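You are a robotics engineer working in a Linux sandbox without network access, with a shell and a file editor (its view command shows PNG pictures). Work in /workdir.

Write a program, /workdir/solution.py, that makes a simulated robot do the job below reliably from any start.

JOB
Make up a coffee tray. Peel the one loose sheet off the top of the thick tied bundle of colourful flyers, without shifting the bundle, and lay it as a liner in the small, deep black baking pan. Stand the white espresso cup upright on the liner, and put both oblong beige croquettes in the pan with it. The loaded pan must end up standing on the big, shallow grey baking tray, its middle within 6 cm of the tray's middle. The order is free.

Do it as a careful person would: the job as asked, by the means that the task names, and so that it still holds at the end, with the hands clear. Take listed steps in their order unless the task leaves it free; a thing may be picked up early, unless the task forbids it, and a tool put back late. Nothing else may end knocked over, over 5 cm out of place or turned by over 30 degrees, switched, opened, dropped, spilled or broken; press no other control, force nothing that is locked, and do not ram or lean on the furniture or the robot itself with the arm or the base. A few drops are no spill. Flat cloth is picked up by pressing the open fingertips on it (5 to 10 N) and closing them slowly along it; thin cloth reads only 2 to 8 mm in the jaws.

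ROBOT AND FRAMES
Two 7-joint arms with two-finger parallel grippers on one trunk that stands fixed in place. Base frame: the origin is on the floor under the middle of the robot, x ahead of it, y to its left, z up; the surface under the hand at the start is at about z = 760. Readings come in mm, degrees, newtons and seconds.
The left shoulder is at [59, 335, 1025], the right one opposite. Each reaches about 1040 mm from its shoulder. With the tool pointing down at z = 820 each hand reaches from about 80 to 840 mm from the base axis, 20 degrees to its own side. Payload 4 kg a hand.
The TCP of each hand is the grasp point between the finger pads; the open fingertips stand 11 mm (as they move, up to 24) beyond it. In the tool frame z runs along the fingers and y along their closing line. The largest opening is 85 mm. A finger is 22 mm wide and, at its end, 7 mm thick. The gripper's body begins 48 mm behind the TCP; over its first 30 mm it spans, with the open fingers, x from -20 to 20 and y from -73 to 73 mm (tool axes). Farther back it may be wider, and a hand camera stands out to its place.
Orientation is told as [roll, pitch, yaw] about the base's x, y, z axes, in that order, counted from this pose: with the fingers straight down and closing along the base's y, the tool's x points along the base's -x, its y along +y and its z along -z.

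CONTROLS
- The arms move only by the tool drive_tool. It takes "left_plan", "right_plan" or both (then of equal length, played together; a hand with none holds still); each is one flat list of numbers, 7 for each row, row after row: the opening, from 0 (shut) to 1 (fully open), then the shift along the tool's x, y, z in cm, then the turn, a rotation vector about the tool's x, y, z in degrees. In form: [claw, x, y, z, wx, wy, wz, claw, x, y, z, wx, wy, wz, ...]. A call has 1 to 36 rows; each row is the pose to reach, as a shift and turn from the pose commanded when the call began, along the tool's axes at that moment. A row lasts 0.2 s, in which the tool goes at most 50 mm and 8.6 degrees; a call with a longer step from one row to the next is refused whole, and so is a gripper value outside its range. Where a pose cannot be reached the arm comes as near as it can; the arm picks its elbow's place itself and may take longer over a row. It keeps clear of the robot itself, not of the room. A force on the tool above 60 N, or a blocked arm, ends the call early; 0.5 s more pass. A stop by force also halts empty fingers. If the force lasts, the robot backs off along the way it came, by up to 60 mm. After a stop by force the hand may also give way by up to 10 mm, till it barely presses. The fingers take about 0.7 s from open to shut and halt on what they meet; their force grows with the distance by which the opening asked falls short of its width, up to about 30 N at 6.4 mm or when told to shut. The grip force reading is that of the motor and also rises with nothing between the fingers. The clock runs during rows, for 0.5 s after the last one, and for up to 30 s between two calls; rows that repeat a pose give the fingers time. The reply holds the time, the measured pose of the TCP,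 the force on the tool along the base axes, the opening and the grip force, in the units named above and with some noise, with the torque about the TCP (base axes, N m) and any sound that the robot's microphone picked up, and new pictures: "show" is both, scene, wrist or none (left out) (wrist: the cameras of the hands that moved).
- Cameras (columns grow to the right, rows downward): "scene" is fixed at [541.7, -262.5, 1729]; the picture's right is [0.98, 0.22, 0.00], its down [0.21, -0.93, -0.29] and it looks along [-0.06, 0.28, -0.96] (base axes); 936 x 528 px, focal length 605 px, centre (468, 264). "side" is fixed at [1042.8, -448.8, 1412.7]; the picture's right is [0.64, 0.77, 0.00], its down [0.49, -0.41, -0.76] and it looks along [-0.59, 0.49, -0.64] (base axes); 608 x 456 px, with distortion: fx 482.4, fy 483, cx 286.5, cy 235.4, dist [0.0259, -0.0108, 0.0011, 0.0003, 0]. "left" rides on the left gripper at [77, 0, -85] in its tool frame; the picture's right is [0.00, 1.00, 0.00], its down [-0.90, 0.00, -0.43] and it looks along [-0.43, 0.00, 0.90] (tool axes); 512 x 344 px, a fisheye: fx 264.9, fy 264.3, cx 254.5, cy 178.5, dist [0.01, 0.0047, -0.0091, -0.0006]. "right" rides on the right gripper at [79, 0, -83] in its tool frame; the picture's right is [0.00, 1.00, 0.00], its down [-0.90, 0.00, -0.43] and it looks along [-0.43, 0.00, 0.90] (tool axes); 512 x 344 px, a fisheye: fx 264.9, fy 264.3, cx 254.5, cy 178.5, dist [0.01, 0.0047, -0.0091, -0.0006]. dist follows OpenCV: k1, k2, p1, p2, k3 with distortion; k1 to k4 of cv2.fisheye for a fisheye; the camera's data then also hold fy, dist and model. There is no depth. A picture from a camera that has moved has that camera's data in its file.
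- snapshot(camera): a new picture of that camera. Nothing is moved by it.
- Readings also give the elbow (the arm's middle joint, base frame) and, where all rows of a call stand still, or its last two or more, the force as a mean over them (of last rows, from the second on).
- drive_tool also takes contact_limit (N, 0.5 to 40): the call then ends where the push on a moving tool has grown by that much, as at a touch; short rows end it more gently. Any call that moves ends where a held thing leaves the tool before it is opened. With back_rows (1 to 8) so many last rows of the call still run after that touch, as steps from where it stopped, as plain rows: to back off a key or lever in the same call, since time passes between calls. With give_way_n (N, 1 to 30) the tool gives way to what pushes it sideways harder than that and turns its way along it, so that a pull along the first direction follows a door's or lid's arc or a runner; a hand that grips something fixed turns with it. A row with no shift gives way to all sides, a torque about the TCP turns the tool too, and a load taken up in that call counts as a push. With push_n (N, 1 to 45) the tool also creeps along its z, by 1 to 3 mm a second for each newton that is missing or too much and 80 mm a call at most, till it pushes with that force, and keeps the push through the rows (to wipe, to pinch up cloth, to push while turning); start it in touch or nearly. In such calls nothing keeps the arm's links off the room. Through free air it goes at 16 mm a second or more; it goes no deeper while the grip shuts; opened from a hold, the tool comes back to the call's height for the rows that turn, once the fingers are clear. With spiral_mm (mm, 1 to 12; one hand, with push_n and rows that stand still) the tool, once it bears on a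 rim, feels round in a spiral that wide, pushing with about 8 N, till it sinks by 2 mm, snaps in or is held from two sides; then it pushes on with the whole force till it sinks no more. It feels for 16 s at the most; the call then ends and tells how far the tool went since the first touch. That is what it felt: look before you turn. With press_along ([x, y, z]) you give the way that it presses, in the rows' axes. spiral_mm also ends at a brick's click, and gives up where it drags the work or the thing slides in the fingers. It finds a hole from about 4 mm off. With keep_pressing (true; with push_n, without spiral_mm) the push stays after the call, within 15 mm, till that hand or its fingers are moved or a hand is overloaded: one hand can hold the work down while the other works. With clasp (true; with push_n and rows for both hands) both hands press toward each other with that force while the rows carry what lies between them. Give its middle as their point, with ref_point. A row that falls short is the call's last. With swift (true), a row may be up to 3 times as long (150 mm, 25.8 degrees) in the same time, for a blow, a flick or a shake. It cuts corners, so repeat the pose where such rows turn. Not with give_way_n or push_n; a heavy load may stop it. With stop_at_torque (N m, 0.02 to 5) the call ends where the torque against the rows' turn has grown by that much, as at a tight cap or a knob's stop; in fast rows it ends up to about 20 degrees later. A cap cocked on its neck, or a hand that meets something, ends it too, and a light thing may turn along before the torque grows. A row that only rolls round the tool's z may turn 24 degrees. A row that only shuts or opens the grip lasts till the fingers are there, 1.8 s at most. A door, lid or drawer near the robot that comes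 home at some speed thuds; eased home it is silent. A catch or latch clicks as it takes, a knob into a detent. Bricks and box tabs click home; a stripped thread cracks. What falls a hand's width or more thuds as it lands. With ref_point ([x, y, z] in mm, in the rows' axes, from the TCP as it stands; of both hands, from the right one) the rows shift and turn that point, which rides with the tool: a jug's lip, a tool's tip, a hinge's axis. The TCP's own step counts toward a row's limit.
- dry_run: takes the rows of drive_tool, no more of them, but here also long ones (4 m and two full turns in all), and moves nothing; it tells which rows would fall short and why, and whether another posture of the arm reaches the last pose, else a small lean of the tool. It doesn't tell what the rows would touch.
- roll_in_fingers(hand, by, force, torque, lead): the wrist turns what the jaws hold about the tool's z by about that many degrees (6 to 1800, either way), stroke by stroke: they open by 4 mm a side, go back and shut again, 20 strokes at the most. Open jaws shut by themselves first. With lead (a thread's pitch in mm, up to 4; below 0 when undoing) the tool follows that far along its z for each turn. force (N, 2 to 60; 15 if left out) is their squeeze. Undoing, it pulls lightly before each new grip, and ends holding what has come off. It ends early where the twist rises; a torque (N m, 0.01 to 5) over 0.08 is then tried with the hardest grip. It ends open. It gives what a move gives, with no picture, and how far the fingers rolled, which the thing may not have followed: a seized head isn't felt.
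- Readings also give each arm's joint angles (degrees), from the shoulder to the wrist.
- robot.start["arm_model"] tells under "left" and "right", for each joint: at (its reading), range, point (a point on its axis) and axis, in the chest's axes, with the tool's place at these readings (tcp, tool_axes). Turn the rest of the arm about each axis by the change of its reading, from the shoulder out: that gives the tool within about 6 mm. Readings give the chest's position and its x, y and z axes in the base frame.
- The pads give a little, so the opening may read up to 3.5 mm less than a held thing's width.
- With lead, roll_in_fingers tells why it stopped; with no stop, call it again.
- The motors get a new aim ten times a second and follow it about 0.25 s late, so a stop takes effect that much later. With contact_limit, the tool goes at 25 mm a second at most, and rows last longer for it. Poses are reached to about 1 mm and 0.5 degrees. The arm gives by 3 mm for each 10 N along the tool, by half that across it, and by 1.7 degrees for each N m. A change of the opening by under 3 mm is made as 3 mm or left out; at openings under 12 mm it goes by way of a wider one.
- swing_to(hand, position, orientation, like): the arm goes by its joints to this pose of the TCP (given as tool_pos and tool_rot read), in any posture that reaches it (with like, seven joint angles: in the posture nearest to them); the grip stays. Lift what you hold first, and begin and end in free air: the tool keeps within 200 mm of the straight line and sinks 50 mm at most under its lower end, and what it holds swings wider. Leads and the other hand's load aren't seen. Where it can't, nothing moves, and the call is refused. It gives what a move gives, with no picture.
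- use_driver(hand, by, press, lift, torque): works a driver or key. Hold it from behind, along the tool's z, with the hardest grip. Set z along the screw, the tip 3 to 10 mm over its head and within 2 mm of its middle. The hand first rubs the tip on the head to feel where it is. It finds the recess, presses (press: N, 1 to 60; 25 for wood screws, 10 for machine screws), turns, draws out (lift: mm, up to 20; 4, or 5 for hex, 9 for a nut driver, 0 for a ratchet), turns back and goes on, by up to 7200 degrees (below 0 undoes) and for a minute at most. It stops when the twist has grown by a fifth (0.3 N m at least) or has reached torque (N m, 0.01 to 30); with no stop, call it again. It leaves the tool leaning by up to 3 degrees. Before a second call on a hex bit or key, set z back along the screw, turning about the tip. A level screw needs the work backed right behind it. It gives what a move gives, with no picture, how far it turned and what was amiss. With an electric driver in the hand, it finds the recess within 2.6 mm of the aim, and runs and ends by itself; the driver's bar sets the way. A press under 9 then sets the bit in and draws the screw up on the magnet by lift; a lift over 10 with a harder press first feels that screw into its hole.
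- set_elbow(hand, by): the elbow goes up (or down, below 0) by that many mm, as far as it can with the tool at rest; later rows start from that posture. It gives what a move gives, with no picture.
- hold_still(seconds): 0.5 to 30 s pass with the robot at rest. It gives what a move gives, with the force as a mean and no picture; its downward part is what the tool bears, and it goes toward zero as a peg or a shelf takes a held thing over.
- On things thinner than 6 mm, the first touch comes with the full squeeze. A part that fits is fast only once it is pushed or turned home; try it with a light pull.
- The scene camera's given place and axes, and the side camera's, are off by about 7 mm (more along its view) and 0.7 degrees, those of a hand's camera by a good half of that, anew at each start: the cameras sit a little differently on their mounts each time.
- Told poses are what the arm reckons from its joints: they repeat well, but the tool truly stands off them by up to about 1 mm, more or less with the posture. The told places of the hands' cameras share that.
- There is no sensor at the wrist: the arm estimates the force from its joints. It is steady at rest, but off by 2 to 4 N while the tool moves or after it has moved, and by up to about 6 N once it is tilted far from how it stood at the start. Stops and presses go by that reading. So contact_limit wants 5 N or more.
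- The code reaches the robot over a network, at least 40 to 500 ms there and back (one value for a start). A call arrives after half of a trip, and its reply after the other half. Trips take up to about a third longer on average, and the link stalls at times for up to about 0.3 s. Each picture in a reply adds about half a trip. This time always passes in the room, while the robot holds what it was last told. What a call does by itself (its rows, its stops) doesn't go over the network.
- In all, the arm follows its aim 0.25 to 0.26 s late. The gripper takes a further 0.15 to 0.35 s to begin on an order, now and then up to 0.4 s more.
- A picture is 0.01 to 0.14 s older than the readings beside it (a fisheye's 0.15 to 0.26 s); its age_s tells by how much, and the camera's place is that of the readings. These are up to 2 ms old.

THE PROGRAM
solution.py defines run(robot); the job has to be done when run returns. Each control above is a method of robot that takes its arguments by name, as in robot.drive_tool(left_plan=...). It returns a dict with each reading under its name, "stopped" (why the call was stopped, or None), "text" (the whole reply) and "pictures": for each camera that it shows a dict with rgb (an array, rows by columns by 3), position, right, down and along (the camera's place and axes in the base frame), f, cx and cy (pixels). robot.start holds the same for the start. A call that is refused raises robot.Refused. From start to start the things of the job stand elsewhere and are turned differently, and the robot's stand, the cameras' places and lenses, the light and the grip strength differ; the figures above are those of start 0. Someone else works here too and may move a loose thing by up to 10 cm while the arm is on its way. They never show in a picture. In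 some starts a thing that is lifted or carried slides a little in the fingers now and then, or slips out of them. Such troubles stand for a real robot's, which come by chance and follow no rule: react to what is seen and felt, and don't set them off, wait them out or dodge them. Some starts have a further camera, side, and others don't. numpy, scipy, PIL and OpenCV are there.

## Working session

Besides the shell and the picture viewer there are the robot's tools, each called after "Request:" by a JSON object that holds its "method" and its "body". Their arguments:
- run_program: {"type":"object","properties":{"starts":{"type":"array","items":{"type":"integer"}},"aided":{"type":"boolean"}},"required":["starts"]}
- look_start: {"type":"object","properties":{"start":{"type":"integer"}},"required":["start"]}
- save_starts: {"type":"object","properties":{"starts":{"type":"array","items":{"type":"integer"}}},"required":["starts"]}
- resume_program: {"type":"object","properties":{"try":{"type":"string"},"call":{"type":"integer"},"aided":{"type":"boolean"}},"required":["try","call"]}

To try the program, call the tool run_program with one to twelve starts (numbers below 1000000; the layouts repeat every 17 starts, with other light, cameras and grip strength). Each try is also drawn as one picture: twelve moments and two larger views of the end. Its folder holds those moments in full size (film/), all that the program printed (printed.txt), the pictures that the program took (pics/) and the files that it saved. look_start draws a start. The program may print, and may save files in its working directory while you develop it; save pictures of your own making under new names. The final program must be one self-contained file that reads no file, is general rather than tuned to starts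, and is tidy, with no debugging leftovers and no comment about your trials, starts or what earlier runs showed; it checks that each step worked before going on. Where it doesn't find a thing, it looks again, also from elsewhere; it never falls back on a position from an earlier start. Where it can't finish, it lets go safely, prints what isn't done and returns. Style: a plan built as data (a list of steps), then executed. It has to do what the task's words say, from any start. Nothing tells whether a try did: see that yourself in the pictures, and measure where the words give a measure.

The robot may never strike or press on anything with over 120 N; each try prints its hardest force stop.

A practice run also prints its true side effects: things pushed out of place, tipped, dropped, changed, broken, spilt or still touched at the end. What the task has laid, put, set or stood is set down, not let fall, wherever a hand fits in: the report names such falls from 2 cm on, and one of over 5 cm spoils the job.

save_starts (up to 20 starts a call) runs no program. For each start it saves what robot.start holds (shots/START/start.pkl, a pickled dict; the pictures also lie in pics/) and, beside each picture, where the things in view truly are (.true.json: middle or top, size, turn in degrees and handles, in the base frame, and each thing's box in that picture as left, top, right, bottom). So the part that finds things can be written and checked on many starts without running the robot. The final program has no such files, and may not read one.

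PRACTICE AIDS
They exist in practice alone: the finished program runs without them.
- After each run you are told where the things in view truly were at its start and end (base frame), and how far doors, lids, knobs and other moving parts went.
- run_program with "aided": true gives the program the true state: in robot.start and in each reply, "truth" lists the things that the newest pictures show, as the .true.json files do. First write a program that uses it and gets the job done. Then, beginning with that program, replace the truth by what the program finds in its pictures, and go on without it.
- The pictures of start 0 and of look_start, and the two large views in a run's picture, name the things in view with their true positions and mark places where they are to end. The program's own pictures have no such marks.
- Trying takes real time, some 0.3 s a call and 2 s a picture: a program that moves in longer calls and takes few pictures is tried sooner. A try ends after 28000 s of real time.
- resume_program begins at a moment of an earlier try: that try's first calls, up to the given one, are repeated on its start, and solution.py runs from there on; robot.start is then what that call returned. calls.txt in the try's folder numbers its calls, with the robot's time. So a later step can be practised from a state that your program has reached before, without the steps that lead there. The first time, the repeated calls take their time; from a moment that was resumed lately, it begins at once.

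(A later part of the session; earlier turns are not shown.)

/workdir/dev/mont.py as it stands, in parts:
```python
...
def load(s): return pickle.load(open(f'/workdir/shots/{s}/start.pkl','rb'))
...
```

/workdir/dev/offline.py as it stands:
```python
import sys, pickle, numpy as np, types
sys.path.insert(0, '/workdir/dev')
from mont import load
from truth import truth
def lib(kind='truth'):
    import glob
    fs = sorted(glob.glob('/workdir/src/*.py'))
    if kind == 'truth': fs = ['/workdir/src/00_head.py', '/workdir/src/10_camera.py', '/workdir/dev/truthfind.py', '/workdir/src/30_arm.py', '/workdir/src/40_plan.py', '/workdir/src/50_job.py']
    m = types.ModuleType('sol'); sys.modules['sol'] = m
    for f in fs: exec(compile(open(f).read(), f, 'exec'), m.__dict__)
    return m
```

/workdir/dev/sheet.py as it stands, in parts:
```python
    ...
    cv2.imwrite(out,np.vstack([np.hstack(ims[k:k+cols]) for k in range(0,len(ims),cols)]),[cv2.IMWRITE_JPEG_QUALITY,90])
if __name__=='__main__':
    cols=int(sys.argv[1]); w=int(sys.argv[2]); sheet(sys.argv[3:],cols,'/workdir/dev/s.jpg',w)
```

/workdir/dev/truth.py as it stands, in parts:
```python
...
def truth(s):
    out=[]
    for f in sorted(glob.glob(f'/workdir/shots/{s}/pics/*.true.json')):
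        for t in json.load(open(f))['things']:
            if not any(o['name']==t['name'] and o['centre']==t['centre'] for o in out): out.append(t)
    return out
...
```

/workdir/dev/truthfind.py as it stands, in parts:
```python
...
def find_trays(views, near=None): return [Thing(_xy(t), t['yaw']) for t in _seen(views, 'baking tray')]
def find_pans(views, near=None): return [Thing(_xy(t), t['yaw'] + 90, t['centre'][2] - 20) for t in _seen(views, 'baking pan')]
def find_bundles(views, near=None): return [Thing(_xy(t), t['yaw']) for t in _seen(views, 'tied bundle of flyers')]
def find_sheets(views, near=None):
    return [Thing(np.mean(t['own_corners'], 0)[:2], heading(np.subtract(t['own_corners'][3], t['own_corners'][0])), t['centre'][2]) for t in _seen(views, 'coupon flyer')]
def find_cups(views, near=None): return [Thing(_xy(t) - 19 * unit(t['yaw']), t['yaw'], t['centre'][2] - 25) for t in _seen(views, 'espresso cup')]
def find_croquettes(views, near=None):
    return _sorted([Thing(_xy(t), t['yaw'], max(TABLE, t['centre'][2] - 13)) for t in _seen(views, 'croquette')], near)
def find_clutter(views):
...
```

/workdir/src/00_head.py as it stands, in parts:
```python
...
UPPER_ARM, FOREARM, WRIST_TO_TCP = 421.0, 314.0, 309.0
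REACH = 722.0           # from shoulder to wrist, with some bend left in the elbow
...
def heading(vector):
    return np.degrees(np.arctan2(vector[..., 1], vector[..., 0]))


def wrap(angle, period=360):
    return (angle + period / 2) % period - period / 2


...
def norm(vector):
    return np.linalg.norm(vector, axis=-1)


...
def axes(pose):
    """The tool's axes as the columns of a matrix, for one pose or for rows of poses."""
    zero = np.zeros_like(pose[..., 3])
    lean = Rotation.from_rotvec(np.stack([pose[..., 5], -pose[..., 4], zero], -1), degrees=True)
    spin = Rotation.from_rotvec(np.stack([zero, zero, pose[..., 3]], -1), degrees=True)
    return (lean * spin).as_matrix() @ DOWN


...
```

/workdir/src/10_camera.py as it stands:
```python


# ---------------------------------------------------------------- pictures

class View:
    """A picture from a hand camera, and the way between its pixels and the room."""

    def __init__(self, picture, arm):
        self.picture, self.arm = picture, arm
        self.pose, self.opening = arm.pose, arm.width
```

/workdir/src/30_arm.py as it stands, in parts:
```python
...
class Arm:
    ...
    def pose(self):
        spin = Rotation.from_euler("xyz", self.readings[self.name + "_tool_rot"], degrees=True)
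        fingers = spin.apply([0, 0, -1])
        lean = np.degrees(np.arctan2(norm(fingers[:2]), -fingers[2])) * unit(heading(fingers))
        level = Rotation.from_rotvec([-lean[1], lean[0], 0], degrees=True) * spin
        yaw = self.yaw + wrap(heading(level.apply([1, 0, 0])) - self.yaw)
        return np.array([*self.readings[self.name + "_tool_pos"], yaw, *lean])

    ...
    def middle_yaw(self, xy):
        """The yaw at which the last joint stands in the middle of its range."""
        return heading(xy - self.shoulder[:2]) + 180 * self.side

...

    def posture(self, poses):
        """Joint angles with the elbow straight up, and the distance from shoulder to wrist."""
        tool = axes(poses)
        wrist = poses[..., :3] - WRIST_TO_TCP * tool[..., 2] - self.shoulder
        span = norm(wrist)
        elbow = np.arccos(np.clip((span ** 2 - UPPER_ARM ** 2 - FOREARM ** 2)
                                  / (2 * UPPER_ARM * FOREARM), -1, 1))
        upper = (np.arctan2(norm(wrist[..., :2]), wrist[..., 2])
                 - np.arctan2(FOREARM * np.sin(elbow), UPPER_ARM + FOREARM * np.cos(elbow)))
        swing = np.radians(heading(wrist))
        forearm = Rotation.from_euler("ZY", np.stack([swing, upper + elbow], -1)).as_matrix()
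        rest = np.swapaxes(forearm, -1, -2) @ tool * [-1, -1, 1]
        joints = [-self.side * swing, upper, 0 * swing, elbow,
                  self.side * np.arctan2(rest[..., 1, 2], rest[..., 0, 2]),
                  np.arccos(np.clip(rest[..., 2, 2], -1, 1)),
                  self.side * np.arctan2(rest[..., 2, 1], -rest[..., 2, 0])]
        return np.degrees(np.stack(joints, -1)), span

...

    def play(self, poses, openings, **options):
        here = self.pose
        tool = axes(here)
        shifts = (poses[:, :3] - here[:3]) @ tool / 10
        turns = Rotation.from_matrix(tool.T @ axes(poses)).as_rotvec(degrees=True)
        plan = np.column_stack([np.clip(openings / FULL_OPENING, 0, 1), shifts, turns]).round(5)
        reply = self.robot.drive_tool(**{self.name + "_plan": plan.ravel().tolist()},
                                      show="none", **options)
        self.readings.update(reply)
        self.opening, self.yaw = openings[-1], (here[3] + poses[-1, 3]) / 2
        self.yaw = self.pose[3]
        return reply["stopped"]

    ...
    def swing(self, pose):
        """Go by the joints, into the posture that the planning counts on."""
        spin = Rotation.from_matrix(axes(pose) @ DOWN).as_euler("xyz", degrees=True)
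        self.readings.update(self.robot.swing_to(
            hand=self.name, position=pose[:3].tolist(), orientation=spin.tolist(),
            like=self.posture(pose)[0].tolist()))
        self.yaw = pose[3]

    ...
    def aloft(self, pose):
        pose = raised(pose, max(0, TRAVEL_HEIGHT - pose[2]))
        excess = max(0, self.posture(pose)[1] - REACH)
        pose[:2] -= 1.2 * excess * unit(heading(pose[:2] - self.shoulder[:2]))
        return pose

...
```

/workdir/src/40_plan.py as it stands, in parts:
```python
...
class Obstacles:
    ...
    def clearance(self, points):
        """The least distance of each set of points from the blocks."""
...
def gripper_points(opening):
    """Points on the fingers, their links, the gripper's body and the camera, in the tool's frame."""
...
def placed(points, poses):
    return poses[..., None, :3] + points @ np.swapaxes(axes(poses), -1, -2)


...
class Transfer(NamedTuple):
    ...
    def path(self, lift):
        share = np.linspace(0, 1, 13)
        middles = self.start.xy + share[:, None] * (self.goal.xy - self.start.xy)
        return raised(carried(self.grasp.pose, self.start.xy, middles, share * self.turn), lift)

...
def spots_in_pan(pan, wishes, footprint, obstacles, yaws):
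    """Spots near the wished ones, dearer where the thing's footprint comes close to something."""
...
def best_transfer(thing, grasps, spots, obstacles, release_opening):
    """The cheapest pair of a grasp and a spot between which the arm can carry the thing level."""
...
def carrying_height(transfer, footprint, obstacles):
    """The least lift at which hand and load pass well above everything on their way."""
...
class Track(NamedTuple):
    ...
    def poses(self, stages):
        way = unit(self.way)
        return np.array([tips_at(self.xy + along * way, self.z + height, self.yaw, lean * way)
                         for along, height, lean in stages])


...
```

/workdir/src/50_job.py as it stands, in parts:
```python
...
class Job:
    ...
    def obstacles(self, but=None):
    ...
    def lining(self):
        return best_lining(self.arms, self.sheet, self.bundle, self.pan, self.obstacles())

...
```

```bash
cd /workdir; python3 - <<'E'
p='src/30_arm.py'; s=open(p).read()
a=s.index("    def posture("); b=s.index("    def play(")
s=s[:a]+'''    def wrist(self, poses):
        return poses[..., :3] - WRIST_TO_TCP * axes(poses)[..., 2] - self.shoulder

    def posture(self, poses, swivel=0):
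        """Joint angles with the elbow straight up; the wrist's also for an elbow swivelled aside."""
        wrist = self.wrist(poses)
        span = norm(wrist)
        elbow = np.arccos(np.clip((span ** 2 - UPPER_ARM ** 2 - FOREARM ** 2)
                                  / (2 * UPPER_ARM * FOREARM), -1, 1))
        upper = (np.arctan2(norm(wrist[..., :2]), wrist[..., 2])
                 - np.arctan2(FOREARM * np.sin(elbow), UPPER_ARM + FOREARM * np.cos(elbow)))
        swing = np.radians(heading(wrist))
        forearm = (Rotation.from_rotvec(swivel * wrist / span[..., None], degrees=True)
                   * Rotation.from_euler("ZY", np.stack([swing, upper + elbow], -1)))
        rest = forearm.inv().as_matrix() @ axes(poses) * [-1, -1, 1]
        joints = [-self.side * swing, upper, 0 * swing, elbow,
                  self.side * np.arctan2(rest[..., 1, 2], rest[..., 0, 2]),
                  np.arccos(np.clip(rest[..., 2, 2], -1, 1)),
                  self.side * np.arctan2(rest[..., 2, 1], -rest[..., 2, 0])]
        return np.degrees(np.stack(joints, -1))

    def reaches(self, poses):
        span = norm(self.wrist(poses))
        twist = np.abs(poses[..., 3] - self.middle_yaw(poses[..., :2]))
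        wrist_free = False
        for swivel in (0, -30, 30):
            joints = self.posture(poses, swivel)
            wrist_free |= (joints[..., 5] < 104) & (np.abs(joints[..., 6]) < 150)
        return (span < REACH) & (span > 300) & (twist < 145) & wrist_free

'''+s[b:]
s=s.replace("like=self.posture(pose)[0].tolist()","like=self.posture(pose).tolist()").replace("self.posture(pose)[1] - REACH","norm(self.wrist(pose)) - REACH")
open(p,'w').write(s)
E
cat > dev/plancheck.py <<'E'
import sys, time; sys.path.insert(0,'/workdir/dev')
from offline import *
from dataclasses import replace
S=lib()
def job_for(s):
    job=S.Job(types.SimpleNamespace(start=load(s)))
    v=[types.SimpleNamespace(picture={'truth':truth(s)})]
    job.tray=S.find_trays(v)[0]; job.pan=S.find_pans(v)[0]; job.bundle=S.find_bundles(v)[0]; job.sheet=S.find_sheets(v)[0]
    job.cup=S.find_cups(v)[0]; job.croquettes=S.find_croquettes(v); job.clutter=S.find_clutter(v)
    return job
def plan(job,kind,thing,spots):
    ob=job.obstacles(but=thing)
    t=S.best_transfer(thing,[g for a in job.arms for g in kind.grasps(a,thing)],spots(ob),ob,kind.release_opening)
    g=t.grasp
    txt=f"{kind.name[:3]} {g.arm.name[0]} yaw{g.pose[3]:.0f} lean{S.norm(g.pose[4:]):.0f} turn{t.turn:.0f} clr{ob.clearance(S.placed(S.gripper_points(g.opening),g.pose)):.0f}/{ob.clearance(S.placed(S.gripper_points(kind.release_opening),t.release)):.0f} lift{S.carrying_height(t,kind.footprint,ob):.0f}"
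    return t.goal,txt
if __name__=='__main__':
  for s in range(17):
    job=job_for(s); out=[]
    job.pan,txt=plan(job,S.PANS,job.pan,job.spots_on_tray); out.append(txt)
    try:
        l=job.lining(); ob=job.obstacles(); pts=S.placed(S.gripper_points(36),l.take.poses(S.REACHING_UNDER))
        out.append(f"sheet {l.arm.name[0]} way{l.take.way%360:.0f} yaw{l.take.yaw:.0f}>{l.lay.yaw:.0f} clr{ob.clearance(pts).round()}")
    except S.Setback as e: out.append(str(e))
    pan=replace(job.pan,yaw=S.wrap(job.pan.yaw,180))
    job.cup,txt=plan(job,S.CUPS,job.cup,lambda ob:S.spots_in_pan(pan,[(40,0)],S.CUP_FOOTPRINT,ob,np.arange(0,360,15))); out.append(txt)
    for k in range(len(job.croquettes)):
        job.croquettes[k],txt=plan(job,S.CROQUETTES,job.croquettes[k],lambda ob:S.spots_in_pan(pan,[(-35,35),(-35,-35)],S.CROQUETTE_FOOTPRINT,ob,np.arange(0,360,15))); out.append(txt)
    print(s,' | '.join(out))
E
time python3 dev/plancheck.py
```

```text
0 pan l yaw178 lean0 turn-5 clr100/68 lift45 | sheet r way276 yaw-174>-97 clr[44. -3. -5.] | cup l yaw192 lean8 turn-19 clr26/32 lift70 | cro r yaw-183 lean5 turn11 clr27/6 lift75 | cro r yaw-189 lean20 turn2 clr34/7 lift80
1 pan l yaw275 lean0 turn-95 clr100/24 lift45 | sheet l way276 yaw6>90 clr[45. -5.  1.] | cup l yaw171 lean12 turn-6 clr25/29 lift70 | cro r yaw-241 lean30 turn-14 clr11/13 lift70 | cro r yaw-175 lean10 turn10 clr35/7 lift80
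2 pan l yaw198 lean0 turn72 clr100/39 lift75 | sheet r way96 yaw-174>-270 clr[83. 46. 12.] | cup l yaw68 lean20 turn82 clr30/24 lift70 | cro r yaw-144 lean15 turn24 clr8/15 lift70 | cro r yaw-162 lean15 turn12 clr5/11 lift80
3 pan l yaw281 lean0 turn-11 clr100/39 lift75 | sheet r way276 yaw-174>-90 clr[57. 32. 12.] | cup l yaw248 lean16 turn-68 clr43/30 lift70 | cro r yaw-182 lean0 turn-88 clr31/15 lift80 | cro r yaw-226 lean6 turn16 clr49/13 lift80
4 pan r yaw9 lean0 turn-99 clr86/39 lift45 | sheet r way96 yaw-174>-270 clr[69. 12. 10.] | cup r yaw-132 lean24 turn-3 clr29/17 lift70 | cro r yaw-157 lean10 turn-38 clr17/15 lift80 | cro r yaw-208 lean15 turn43 clr26/15 lift70
5 pan l yaw169 lean0 turn-79 clr90/39 lift45 | sheet r way96 yaw-174>-270 clr[83. 46. 12.] | cup l yaw161 lean20 turn4 clr29/26 lift70 | cro r yaw-226 lean35 turn31 clr12/11 lift70 | cro r yaw-156 lean30 turn6 clr100/5 lift80
6 pan l yaw180 lean0 turn90 clr100/39 lift75 | sheet r way96 yaw-174>-270 clr[83. 46. 12.] | cup l yaw138 lean20 turn12 clr34/24 lift70 | cro r yaw-79 lean12 turn-131 clr1/14 lift70 | cro r yaw-174 lean15 turn24 clr25/11 lift80
7 pan l yaw179 lean0 turn1 clr100/24 lift45 | sheet l way276 yaw6>90 clr[ 46. -18. -14.] | cup l yaw166 lean12 turn-31 clr76/18 lift70 | cro r yaw-221 lean5 turn11 clr23/15 lift70 | cro r yaw-97 lean10 turn-53 clr53/16 lift80
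8 pan l yaw181 lean0 turn-1 clr100/24 lift75 | sheet l way276 yaw6>90 clr[47.  3. 10.] | cup l yaw175 lean12 turn5 clr28/31 lift70 | cro r yaw-114 lean10 turn24 clr46/14 lift80 | cro r yaw-223 lean15 turn43 clr28/8 lift80
9 pan l yaw90 lean0 turn87 clr16/68 lift75 | sheet l way276 yaw186>267 clr[48. -3. 12.] | cup l yaw88 lean8 turn29 clr66/14 lift70 | cro r yaw-232 lean10 turn34 clr37/15 lift70 | cro r yaw-116 lean15 turn-22 clr46/13 lift80
10 pan l yaw273 lean0 turn-3 clr100/39 lift45 | sheet r way276 yaw-174>-90 clr[ 44. -13. -15.] | cup r yaw-204 lean16 turn69 clr30/17 lift70 | cro r yaw-110 lean6 turn-85 clr7/21 lift70 | cro r yaw-112 lean0 turn7 clr40/14 lift70
11 pan l yaw169 lean0 turn11 clr100/24 lift45 | sheet l way276 yaw6>90 clr[55. 31. 12.] | cup l yaw136 lean12 turn-1 clr16/18 lift70 | cro r yaw-98 lean5 turn-7 clr84/13 lift70 | cro r yaw-223 lean10 turn88 clr22/12 lift70
12 pan l yaw180 lean0 turn-0 clr100/24 lift75 | sheet r way96 yaw-174>-270 clr[83. 46. 12.] | cup l yaw106 lean8 turn14 clr41/14 lift70 | cro r yaw-253 lean0 turn-32 clr50/14 lift70 | cro r yaw-61 lean5 turn-74 clr76/11 lift75
13 pan l yaw90 lean0 turn90 clr50/24 lift45 | sheet l way276 yaw6>90 clr[48.  6. 11.] | cup l yaw103 lean4 turn-13 clr31/15 lift70 | cro r yaw-281 lean0 turn-4 clr14/14 lift70 | cro r yaw-94 lean5 turn-26 clr100/14 lift75
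14 pan l yaw152 lean0 turn28 clr100/24 lift45 | sheet r way96 yaw-174>-270 clr[83. 46. 12.] | cup r yaw-117 lean8 turn-3 clr64/14 lift70 | cro r yaw-203 lean0 turn-22 clr49/15 lift75 | cro r yaw-254 lean0 turn29 clr14/9 lift75
15 pan l yaw107 lean0 turn73 clr87/24 lift45 | neither end of the sheet is within reach | cup l yaw66 lean0 turn-6 clr67/15 lift70 | cro r yaw-190 lean5 turn-5 clr94/14 lift80 | cro r yaw-181 lean10 turn16 clr26/15 lift80
16 pan l yaw90 lean0 turn86 clr19/68 lift75 | sheet r way276 yaw-174>-94 clr[50. -2. 12.] | cup l yaw187 lean12 turn4 clr78/29 lift70 | cro r yaw-199 lean6 turn-15 clr19/16 lift80 | cro r yaw-71 lean10 turn52 clr55/7 lift75
real	0m54.790s
user	0m54.448s
sys	0m0.464s
```

```bash
cd /workdir && ls -la . src dev runs | head -120 && wc -l src/*.py && cat src/00_head.py src/10_camera.py src/30_arm.py
```

```text
.:
total 80
drwxr-xr-x  9 agent agent  4096 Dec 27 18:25 .
drwxr-xr-x 22 root  root   4096 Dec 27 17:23 ..
drwxr-xr-x  2 agent agent  4096 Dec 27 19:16 __pycache__
drwxr-xr-x  2 agent agent  4096 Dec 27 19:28 dev
drwxr-xr-x  2 agent agent  4096 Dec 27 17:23 pics
drwxr-xr-x 41 agent agent  4096 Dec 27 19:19 runs
drwxr-xr-x 19 agent agent  4096 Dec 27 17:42 shots
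-rw-r--r--  1 agent agent 41229 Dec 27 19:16 solution.py
drwxr-xr-x  2 agent agent  4096 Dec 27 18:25 src
drwxr-xr-x  3 agent agent  4096 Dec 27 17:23 start0

dev:
total 13944
drwxr-xr-x 2 agent agent    4096 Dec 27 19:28 .
drwxr-xr-x 9 agent agent    4096 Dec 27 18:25 ..
-rwxr-xr-x 1 agent agent     338 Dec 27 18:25 build.sh
-rw-r--r-- 1 agent agent     354 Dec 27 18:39 exp.sh
-rw-r--r-- 1 agent agent    2763 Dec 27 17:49 lib0.py
-rw-r--r-- 1 agent agent    5216 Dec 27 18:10 lib1.py
-rw-r--r-- 1 agent agent 3196590 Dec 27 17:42 m0.png
-rw-r--r-- 1 agent agent 3313666 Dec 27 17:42 m12.png
-rw-r--r-- 1 agent agent  936338 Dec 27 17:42 m16.png
-rw-r--r-- 1 agent agent 3279027 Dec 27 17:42 m4.png
-rw-r--r-- 1 agent agent 3290485 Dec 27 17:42 m8.png
-rw-r--r-- 1 agent agent     540 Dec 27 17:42 mont.py
-rw-r--r-- 1 agent agent     540 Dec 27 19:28 offline.py
-rw-r--r-- 1 agent agent    1889 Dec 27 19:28 plancheck.py
-rw-r--r-- 1 agent agent  188094 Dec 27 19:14 s.jpg
-rw-r--r-- 1 agent agent     753 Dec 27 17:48 sheet.py
-rwxr-xr-x 1 agent agent     287 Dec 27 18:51 show.sh
-rw-r--r-- 1 agent agent    2632 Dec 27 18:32 tail.py
-rw-r--r-- 1 agent agent     926 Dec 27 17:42 truth.py
-rw-r--r-- 1 agent agent    1824 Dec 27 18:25 truthfind.py

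runs:
total 164
drwxr-xr-x 41 agent agent 4096 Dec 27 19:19 .
drwxr-xr-x  9 agent agent 4096 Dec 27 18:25 ..
drwxr-xr-x  4 agent agent 4096 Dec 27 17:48 002_start0
drwxr-xr-x  4 agent agent 4096 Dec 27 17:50 003_start1
drwxr-xr-x  4 agent agent 4096 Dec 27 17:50 003_start2
drwxr-xr-x  4 agent agent 4096 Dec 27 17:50 003_start3
drwxr-xr-x  4 agent agent 4096 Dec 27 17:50 003_start4
drwxr-xr-x  4 agent agent 4096 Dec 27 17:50 003_start5
drwxr-xr-x  4 agent agent 4096 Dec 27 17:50 003_start7
drwxr-xr-x  4 agent agent 4096 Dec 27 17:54 004_start1
drwxr-xr-x  4 agent agent 4096 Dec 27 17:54 004_start8
drwxr-xr-x  4 agent agent 4096 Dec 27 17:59 005_start1
drwxr-xr-x  4 agent agent 4096 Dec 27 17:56 005_start13
drwxr-xr-x  4 agent agent 4096 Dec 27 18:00 005_start8
drwxr-xr-x  4 agent agent 4096 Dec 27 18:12 006_start13
drwxr-xr-x  4 agent agent 4096 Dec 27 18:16 007_start13
drwxr-xr-x  4 agent agent 4096 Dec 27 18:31 008_start1
drwxr-xr-x  3 agent agent 4096 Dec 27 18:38 009_start1
drwxr-xr-x  3 agent agent 4096 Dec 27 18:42 010_start1
drwxr-xr-x  4 agent agent 4096 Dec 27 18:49 011_start0
drwxr-xr-x  4 agent agent 4096 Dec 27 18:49 011_start2
drwxr-xr-x  4 agent agent 4096 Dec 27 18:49 011_start3
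drwxr-xr-x  4 agent agent 4096 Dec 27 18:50 011_start4
drwxr-xr-x  4 agent agent 4096 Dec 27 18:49 011_start5
drwxr-xr-x  4 agent agent 4096 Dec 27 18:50 011_start6
drwxr-xr-x  4 agent agent 4096 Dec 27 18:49 011_start7
drwxr-xr-x  4 agent agent 4096 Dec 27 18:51 011_start8
drwxr-xr-x  3 agent agent 4096 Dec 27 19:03 012_start8
drwxr-xr-x  4 agent agent 4096 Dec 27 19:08 013_start6
drwxr-xr-x  4 agent agent 4096 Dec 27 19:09 014_start6
drwxr-xr-x  4 agent agent 4096 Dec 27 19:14 015_start6
drwxr-xr-x  4 agent agent 4096 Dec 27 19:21 016_start10
drwxr-xr-x  4 agent agent 4096 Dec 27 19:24 016_start11
drwxr-xr-x  4 agent agent 4096 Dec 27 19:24 016_start12
drwxr-xr-x  4 agent agent 4096 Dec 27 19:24 016_start13
drwxr-xr-x  4 agent agent 4096 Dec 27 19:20 016_start14
drwxr-xr-x  4 agent agent 4096 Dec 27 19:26 016_start15
drwxr-xr-x  4 agent agent 4096 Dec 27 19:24 016_start16
drwxr-xr-x  4 agent agent 4096 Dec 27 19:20 016_start4
drwxr-xr-x  4 agent agent 4096 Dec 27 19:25 016_start6
drwxr-xr-x  4 agent agent 4096 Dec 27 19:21 016_start9

src:
total 56
drwxr-xr-x 2 agent agent  4096 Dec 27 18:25 .
drwxr-xr-x 9 agent agent  4096 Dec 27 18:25 ..
-rw-r--r-- 1 agent agent  5382 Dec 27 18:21 00_head.py
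-rw-r--r-- 1 agent agent   315 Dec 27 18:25 10_camera.py
-rw-r--r-- 1 agent agent  8426 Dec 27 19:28 30_arm.py
-rw-r--r-- 1 agent agent 12066 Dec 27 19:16 40_plan.py
-rw-r--r-- 1 agent agent 10797 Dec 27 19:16 50_job.py
  156 src/00_head.py
   10 src/10_camera.py
  175 src/30_arm.py
  259 src/40_plan.py
  265 src/50_job.py
  865 total
"""Make up a coffee tray.

The pan goes onto the tray first, while it is empty. The loose sheet is then slid over the
bundle's edge, taken by its faces, peeled off and trailed into the pan. The cup and the two
croquettes follow. Everything is found with the hand cameras, looked at again just before it
is gripped, and checked after it has been set down.

Lengths are in mm and angles in degrees, in the base frame. A pose of a hand is
[x, y, z, yaw, lean x, lean y]: the TCP, the turn about the fingers (not wrapped, so that it
follows the last joint) and the way in which the fingers lean off straight down.
"""
from dataclasses import dataclass, replace
from itertools import combinations, product
from typing import Callable, NamedTuple

import cv2
import numpy as np
from scipy import ndimage
from scipy.optimize import least_squares, minimize
from scipy.spatial.transform import Rotation


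# ---------------------------------------------------------------- sizes

class Size(NamedTuple):
    length: float
    width: float
    height: float
    corner: float


TABLE = 760.0
PAN = Size(200, 170, 40, 18)
TRAY = Size(360, 260, 20, 14)
BUNDLE = Size(280, 200, 56, 2)
SHEET = Size(200, 110, 1, 0)
CUP = Size(53, 53, 50, 26.5)
CROQUETTE = Size(65, 26, 25, 12)
HANDLE_REACH = 65.0     # from the cup's axis to the end of its handle
METAL = 3.6             # wall and floor of the pan and the tray
OVERHANG = 37.0         # of the sheet, beyond the bundle's edge, when it is taken
BITE = 22.0             # how far the fingers reach onto the sheet

FULL_OPENING = 85.0
UPPER_ARM, FOREARM, WRIST_TO_TCP = 421.0, 314.0, 309.0
REACH = 722.0           # from shoulder to wrist, with some bend left in the elbow
CAMERA_ON_TOOL = np.array([78.0, 0.0, -84.0])
DOWN = np.diag([-1.0, 1.0, -1.0])
HOVER = 105.0           # above a grasp, for the last look
TRAVEL_HEIGHT = TABLE + 175


class Setback(Exception):
    """Something did not go as intended; the step may be tried again."""


# ---------------------------------------------------------------- geometry

def unit(angle):
    return np.stack([np.cos(np.radians(angle)), np.sin(np.radians(angle))], -1)


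def heading(vector):
    return np.degrees(np.arctan2(vector[..., 1], vector[..., 0]))


def wrap(angle, period=360):
    return (angle + period / 2) % period - period / 2


def turned(xy, angle):
    xy = np.asarray(xy, float)
    return xy[..., :1] * unit(angle) + xy[..., 1:2] * unit(np.add(angle, 90))


def norm(vector):
    return np.linalg.norm(vector, axis=-1)


def at_height(xy, z):
    return np.concatenate([xy, np.broadcast_to(z, xy.shape[:-1])[..., None]], -1)


@dataclass(frozen=True)
class Thing:
    """Middle, heading (long side, cup's handle or sheet's header) and height of the underside."""
    xy: np.ndarray
    yaw: float
    z: float = TABLE
    score: float = 0.0

    def world(self, local):
        return self.xy + turned(local, self.yaw)

    def local(self, xy):
        return turned(xy - self.xy, -self.yaw)

    def outside(self, xy, size):
        """Signed distance of points from this thing's outline."""
        gap = np.abs(self.local(xy)) - np.array(size[:2]) / 2 + size.corner
        return norm(np.maximum(gap, 0)) + np.minimum(gap.max(-1), 0) - size.corner


def outline(size, spacing):
    """Points along a rounded rectangle, and their outward normals."""
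    half = np.array(size[:2]) / 2 - size.corner
    points, normals = [], []
    for side in range(4):
        angle = 90 * side
        out, along = half[side % 2], half[1 - side % 2]
        count = round(2 * along / spacing)
        for k in range(count):
            points.append(turned([out + size.corner, along * (2 * (k + 0.5) / count - 1)], angle))
            normals.append(unit(angle))
        count = round(np.pi / 2 * size.corner / spacing)
        for k in range(count):
            normals.append(unit(angle + 90 * (k + 0.5) / count))
            points.append(turned([out, along], angle) + size.corner * normals[-1])
    return np.array(points), np.array(normals)


def axes(pose):
    """The tool's axes as the columns of a matrix, for one pose or for rows of poses."""
    zero = np.zeros_like(pose[..., 3])
    lean = Rotation.from_rotvec(np.stack([pose[..., 5], -pose[..., 4], zero], -1), degrees=True)
    spin = Rotation.from_rotvec(np.stack([zero, zero, pose[..., 3]], -1), degrees=True)
    return (lean * spin).as_matrix() @ DOWN


def pose_with(point, on_tool, yaw, lean=(0, 0)):
    """The pose that brings a point given in the tool's frame to a point in the room."""
    pose = np.array([*point, yaw, *lean], float)
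    pose[:3] -= axes(pose) @ on_tool
    return pose


def finger_length(opening):
    """How far the fingertips stand beyond the TCP; they swing on links 57.5 mm long."""
    return np.sqrt(57.5 ** 2 - (opening / 2 - 5.7) ** 2) - 33.0


def tips_at(xy, z, yaw, lean=(0, 0), opening=0.0):
    return pose_with([*xy, z], [0, 0, finger_length(opening)], yaw, lean)


def raised(pose, height):
    return pose + np.array([0, 0, height, 0, 0, 0])


def carried(pose, start, goal, turn):
    """The pose after a thing held in it has gone from start to goal and turned about its middle."""
    xy = goal + turned(pose[:2] - start, turn)
    lean = turned(pose[4:], turn)
    yaw = np.asarray(pose[3] + turn)[..., None]
    return np.concatenate([at_height(xy, pose[2]), yaw, lean], -1)



# ---------------------------------------------------------------- pictures

class View:
    """A picture from a hand camera, and the way between its pixels and the room."""

    def __init__(self, picture, arm):
        self.picture, self.arm = picture, arm
        self.pose, self.opening = arm.pose, arm.width

# ---------------------------------------------------------------- arms

class Arm:
    def __init__(self, robot, name, readings):
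        self.robot, self.name, self.readings = robot, name, readings
        self.side = 1 if name == "left" else -1
        model = robot.start["arm_model"][name]
        self.shoulder = np.add(robot.start["chest position"], model["point"][1])
        self.opening = FULL_OPENING
        self.yaw = 0.0
        self.camera_error = np.zeros(6)
        self.rest = np.array([400, 470 * self.side, 1050, 230 * self.side, 0, 0], float)

    @property
    def pose(self):
        spin = Rotation.from_euler("xyz", self.readings[self.name + "_tool_rot"], degrees=True)
        fingers = spin.apply([0, 0, -1])
        lean = np.degrees(np.arctan2(norm(fingers[:2]), -fingers[2])) * unit(heading(fingers))
        level = Rotation.from_rotvec([-lean[1], lean[0], 0], degrees=True) * spin
        yaw = self.yaw + wrap(heading(level.apply([1, 0, 0])) - self.yaw)
        return np.array([*self.readings[self.name + "_tool_pos"], yaw, *lean])

    @property
    def width(self):
        return self.readings[self.name + "_grip_width"]

    @property
    def squeeze(self):
        return self.readings[self.name + "_gripper_force"]

    @property
    def holds(self):
        return self.squeeze > 1.2 and self.width > self.opening + 0.6

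    def middle_yaw(self, xy):
        """The yaw at which the last joint stands in the middle of its range."""
        return heading(xy - self.shoulder[:2]) + 180 * self.side

    def unwrapped(self, yaw, xy):
        middle = self.middle_yaw(xy)
        return middle + wrap(yaw - middle)

    def wrist(self, poses):
        return poses[..., :3] - WRIST_TO_TCP * axes(poses)[..., 2] - self.shoulder

    def posture(self, poses, swivel=0):
        """Joint angles with the elbow straight up; the wrist's also for an elbow swivelled aside."""
        wrist = self.wrist(poses)
        span = norm(wrist)
        elbow = np.arccos(np.clip((span ** 2 - UPPER_ARM ** 2 - FOREARM ** 2)
                                  / (2 * UPPER_ARM * FOREARM), -1, 1))
        upper = (np.arctan2(norm(wrist[..., :2]), wrist[..., 2])
                 - np.arctan2(FOREARM * np.sin(elbow), UPPER_ARM + FOREARM * np.cos(elbow)))
        swing = np.radians(heading(wrist))
        forearm = (Rotation.from_rotvec(swivel * wrist / span[..., None], degrees=True)
                   * Rotation.from_euler("ZY", np.stack([swing, upper + elbow], -1)))
        rest = forearm.inv().as_matrix() @ axes(poses) * [-1, -1, 1]
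        joints = [-self.side * swing, upper, 0 * swing, elbow,
                  self.side * np.arctan2(rest[..., 1, 2], rest[..., 0, 2]),
                  np.arccos(np.clip(rest[..., 2, 2], -1, 1)),
                  self.side * np.arctan2(rest[..., 2, 1], -rest[..., 2, 0])]
        return np.degrees(np.stack(joints, -1))

    def reaches(self, poses):
        span = norm(self.wrist(poses))
        twist = np.abs(poses[..., 3] - self.middle_yaw(poses[..., :2]))
        wrist_free = False
        for swivel in (0, -30, 30):
            joints = self.posture(poses, swivel)
            wrist_free |= (joints[..., 5] < 104) & (np.abs(joints[..., 6]) < 150)
        return (span < REACH) & (span > 300) & (twist < 145) & wrist_free

    def play(self, poses, openings, **options):
        here = self.pose
        tool = axes(here)
        shifts = (poses[:, :3] - here[:3]) @ tool / 10
        turns = Rotation.from_matrix(tool.T @ axes(poses)).as_rotvec(degrees=True)
        plan = np.column_stack([np.clip(openings / FULL_OPENING, 0, 1), shifts, turns]).round(5)
        reply = self.robot.drive_tool(**{self.name + "_plan": plan.ravel().tolist()},
                                      show="none", **options)
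        self.readings.update(reply)
        self.opening, self.yaw = openings[-1], (here[3] + poses[-1, 3]) / 2
        self.yaw = self.pose[3]
        return reply["stopped"]

    def _follow(self, waypoints, opening, speed, **options):
        """Go smoothly through the waypoints; tell why the arm stopped early, if it did."""
        corners = [self.pose, *waypoints]
        fine = np.concatenate([np.linspace(a, b, 30) for a, b in zip(corners, corners[1:])])
        spins = Rotation.from_matrix(axes(fine))
        rows = np.maximum(norm(np.diff(fine[:, :3], axis=0)) / (0.2 * speed),
                          np.degrees((spins[:-1].inv() * spins[1:]).magnitude()) / min(7.5, speed / 22))
        rows = np.concatenate([[0], np.cumsum(rows + 1e-9)])
        count = int(np.ceil(rows[-1])) + 2
        pace = np.minimum(3, np.minimum(np.arange(count) + 1, count - np.arange(count)))
        share = np.cumsum(pace) / pace.sum()
        poses = np.column_stack([np.interp(share * rows[-1], rows, column) for column in fine.T])
        openings = self.opening + share * (0 if opening is None else opening - self.opening)
        for part in np.array_split(np.arange(count), -(-count // 36)):
            stopped = self.play(poses[part], openings[part], **options)
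            if stopped:
                return stopped
            miss = self.pose - poses[part[-1]]
            if norm(miss[:3]) > 8 or norm(miss[3:]) > 4:
                return "the pose is out of reach"
        return None

    def go(self, *waypoints, opening=None, speed=200, **options):
        stopped = self._follow(waypoints, opening, speed, **options)
        if stopped:
            raise Setback(f"{self.name} arm: {stopped}")

    def feel_to(self, pose, force=6, speed=20):
        """Creep toward a pose; tell whether something was touched on the way."""
        stopped = self._follow([pose], None, speed, contact_limit=force)
        if stopped and "force" not in stopped:
            raise Setback(f"{self.name} arm: {stopped}")
        return bool(stopped)

    def grip(self, *openings, **options):
        """Move only the fingers, through these openings."""
        return self.play(np.tile(self.pose, (len(openings), 1)), np.array(openings, float), **options)

    def swing(self, pose):
        """Go by the joints, into the posture that the planning counts on."""
        spin = Rotation.from_matrix(axes(pose) @ DOWN).as_euler("xyz", degrees=True)
        self.readings.update(self.robot.swing_to(
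            hand=self.name, position=pose[:3].tolist(), orientation=spin.tolist(),
            like=self.posture(pose).tolist()))
        self.yaw = pose[3]

    def rise(self):
        """Go up to the travelling height, drawing the hand in where the reach is short."""
        pose = self.pose
        if pose[2] < TRAVEL_HEIGHT - 5:
            self.go(self.aloft(pose))

    def aloft(self, pose):
        pose = raised(pose, max(0, TRAVEL_HEIGHT - pose[2]))
        excess = max(0, norm(self.wrist(pose)) - REACH)
        pose[:2] -= 1.2 * excess * unit(heading(pose[:2] - self.shoulder[:2]))
        return pose

    def travel(self, pose, opening=None):
        """Bring the empty hand to a pose, passing above everything on the table."""
        if np.abs(self.pose - pose).max() < 3 and opening in (None, self.opening):
            return
        near = norm(self.pose[:2] - pose[:2]) < 40 and norm(self.pose[3:] - pose[3:]) < 20
        if not near:
            self.rise()
            if self._follow([self.aloft(pose)], opening, 200):
                self.swing(self.aloft(pose))
        if norm(self.pose[:3] - pose[:3]) > 3 or opening not in (None, self.opening):
            self.go(pose, opening=opening)

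    def look(self):
        self.grip(self.opening)
        picture = self.robot.snapshot(camera=self.name)["pictures"][self.name]
        return View(picture, self)

    def look_from(self, camera, yaw, lean=(0, 0)):
        self.travel(pose_with(camera, CAMERA_ON_TOOL, yaw, lean), FULL_OPENING)
        return self.look()

    def look_down_on(self, xy, height, turn=0.0):
        """A picture from as nearly above a spot as the reach allows."""
        outward = heading(xy - self.shoulder[:2])
        for back, lean in product(range(20, 400, 20), (25, 35, 45)):
            camera = [*(xy - back * unit(outward)), TABLE + height]
            view = (outward + 180 * self.side + turn, lean * unit(outward + turn / 2))
            if self.reaches(pose_with(camera, CAMERA_ON_TOOL, *view)):
                return self.look_from(camera, *view)
        raise Setback(f"the {self.name} camera cannot get above {xy.round()}")
```

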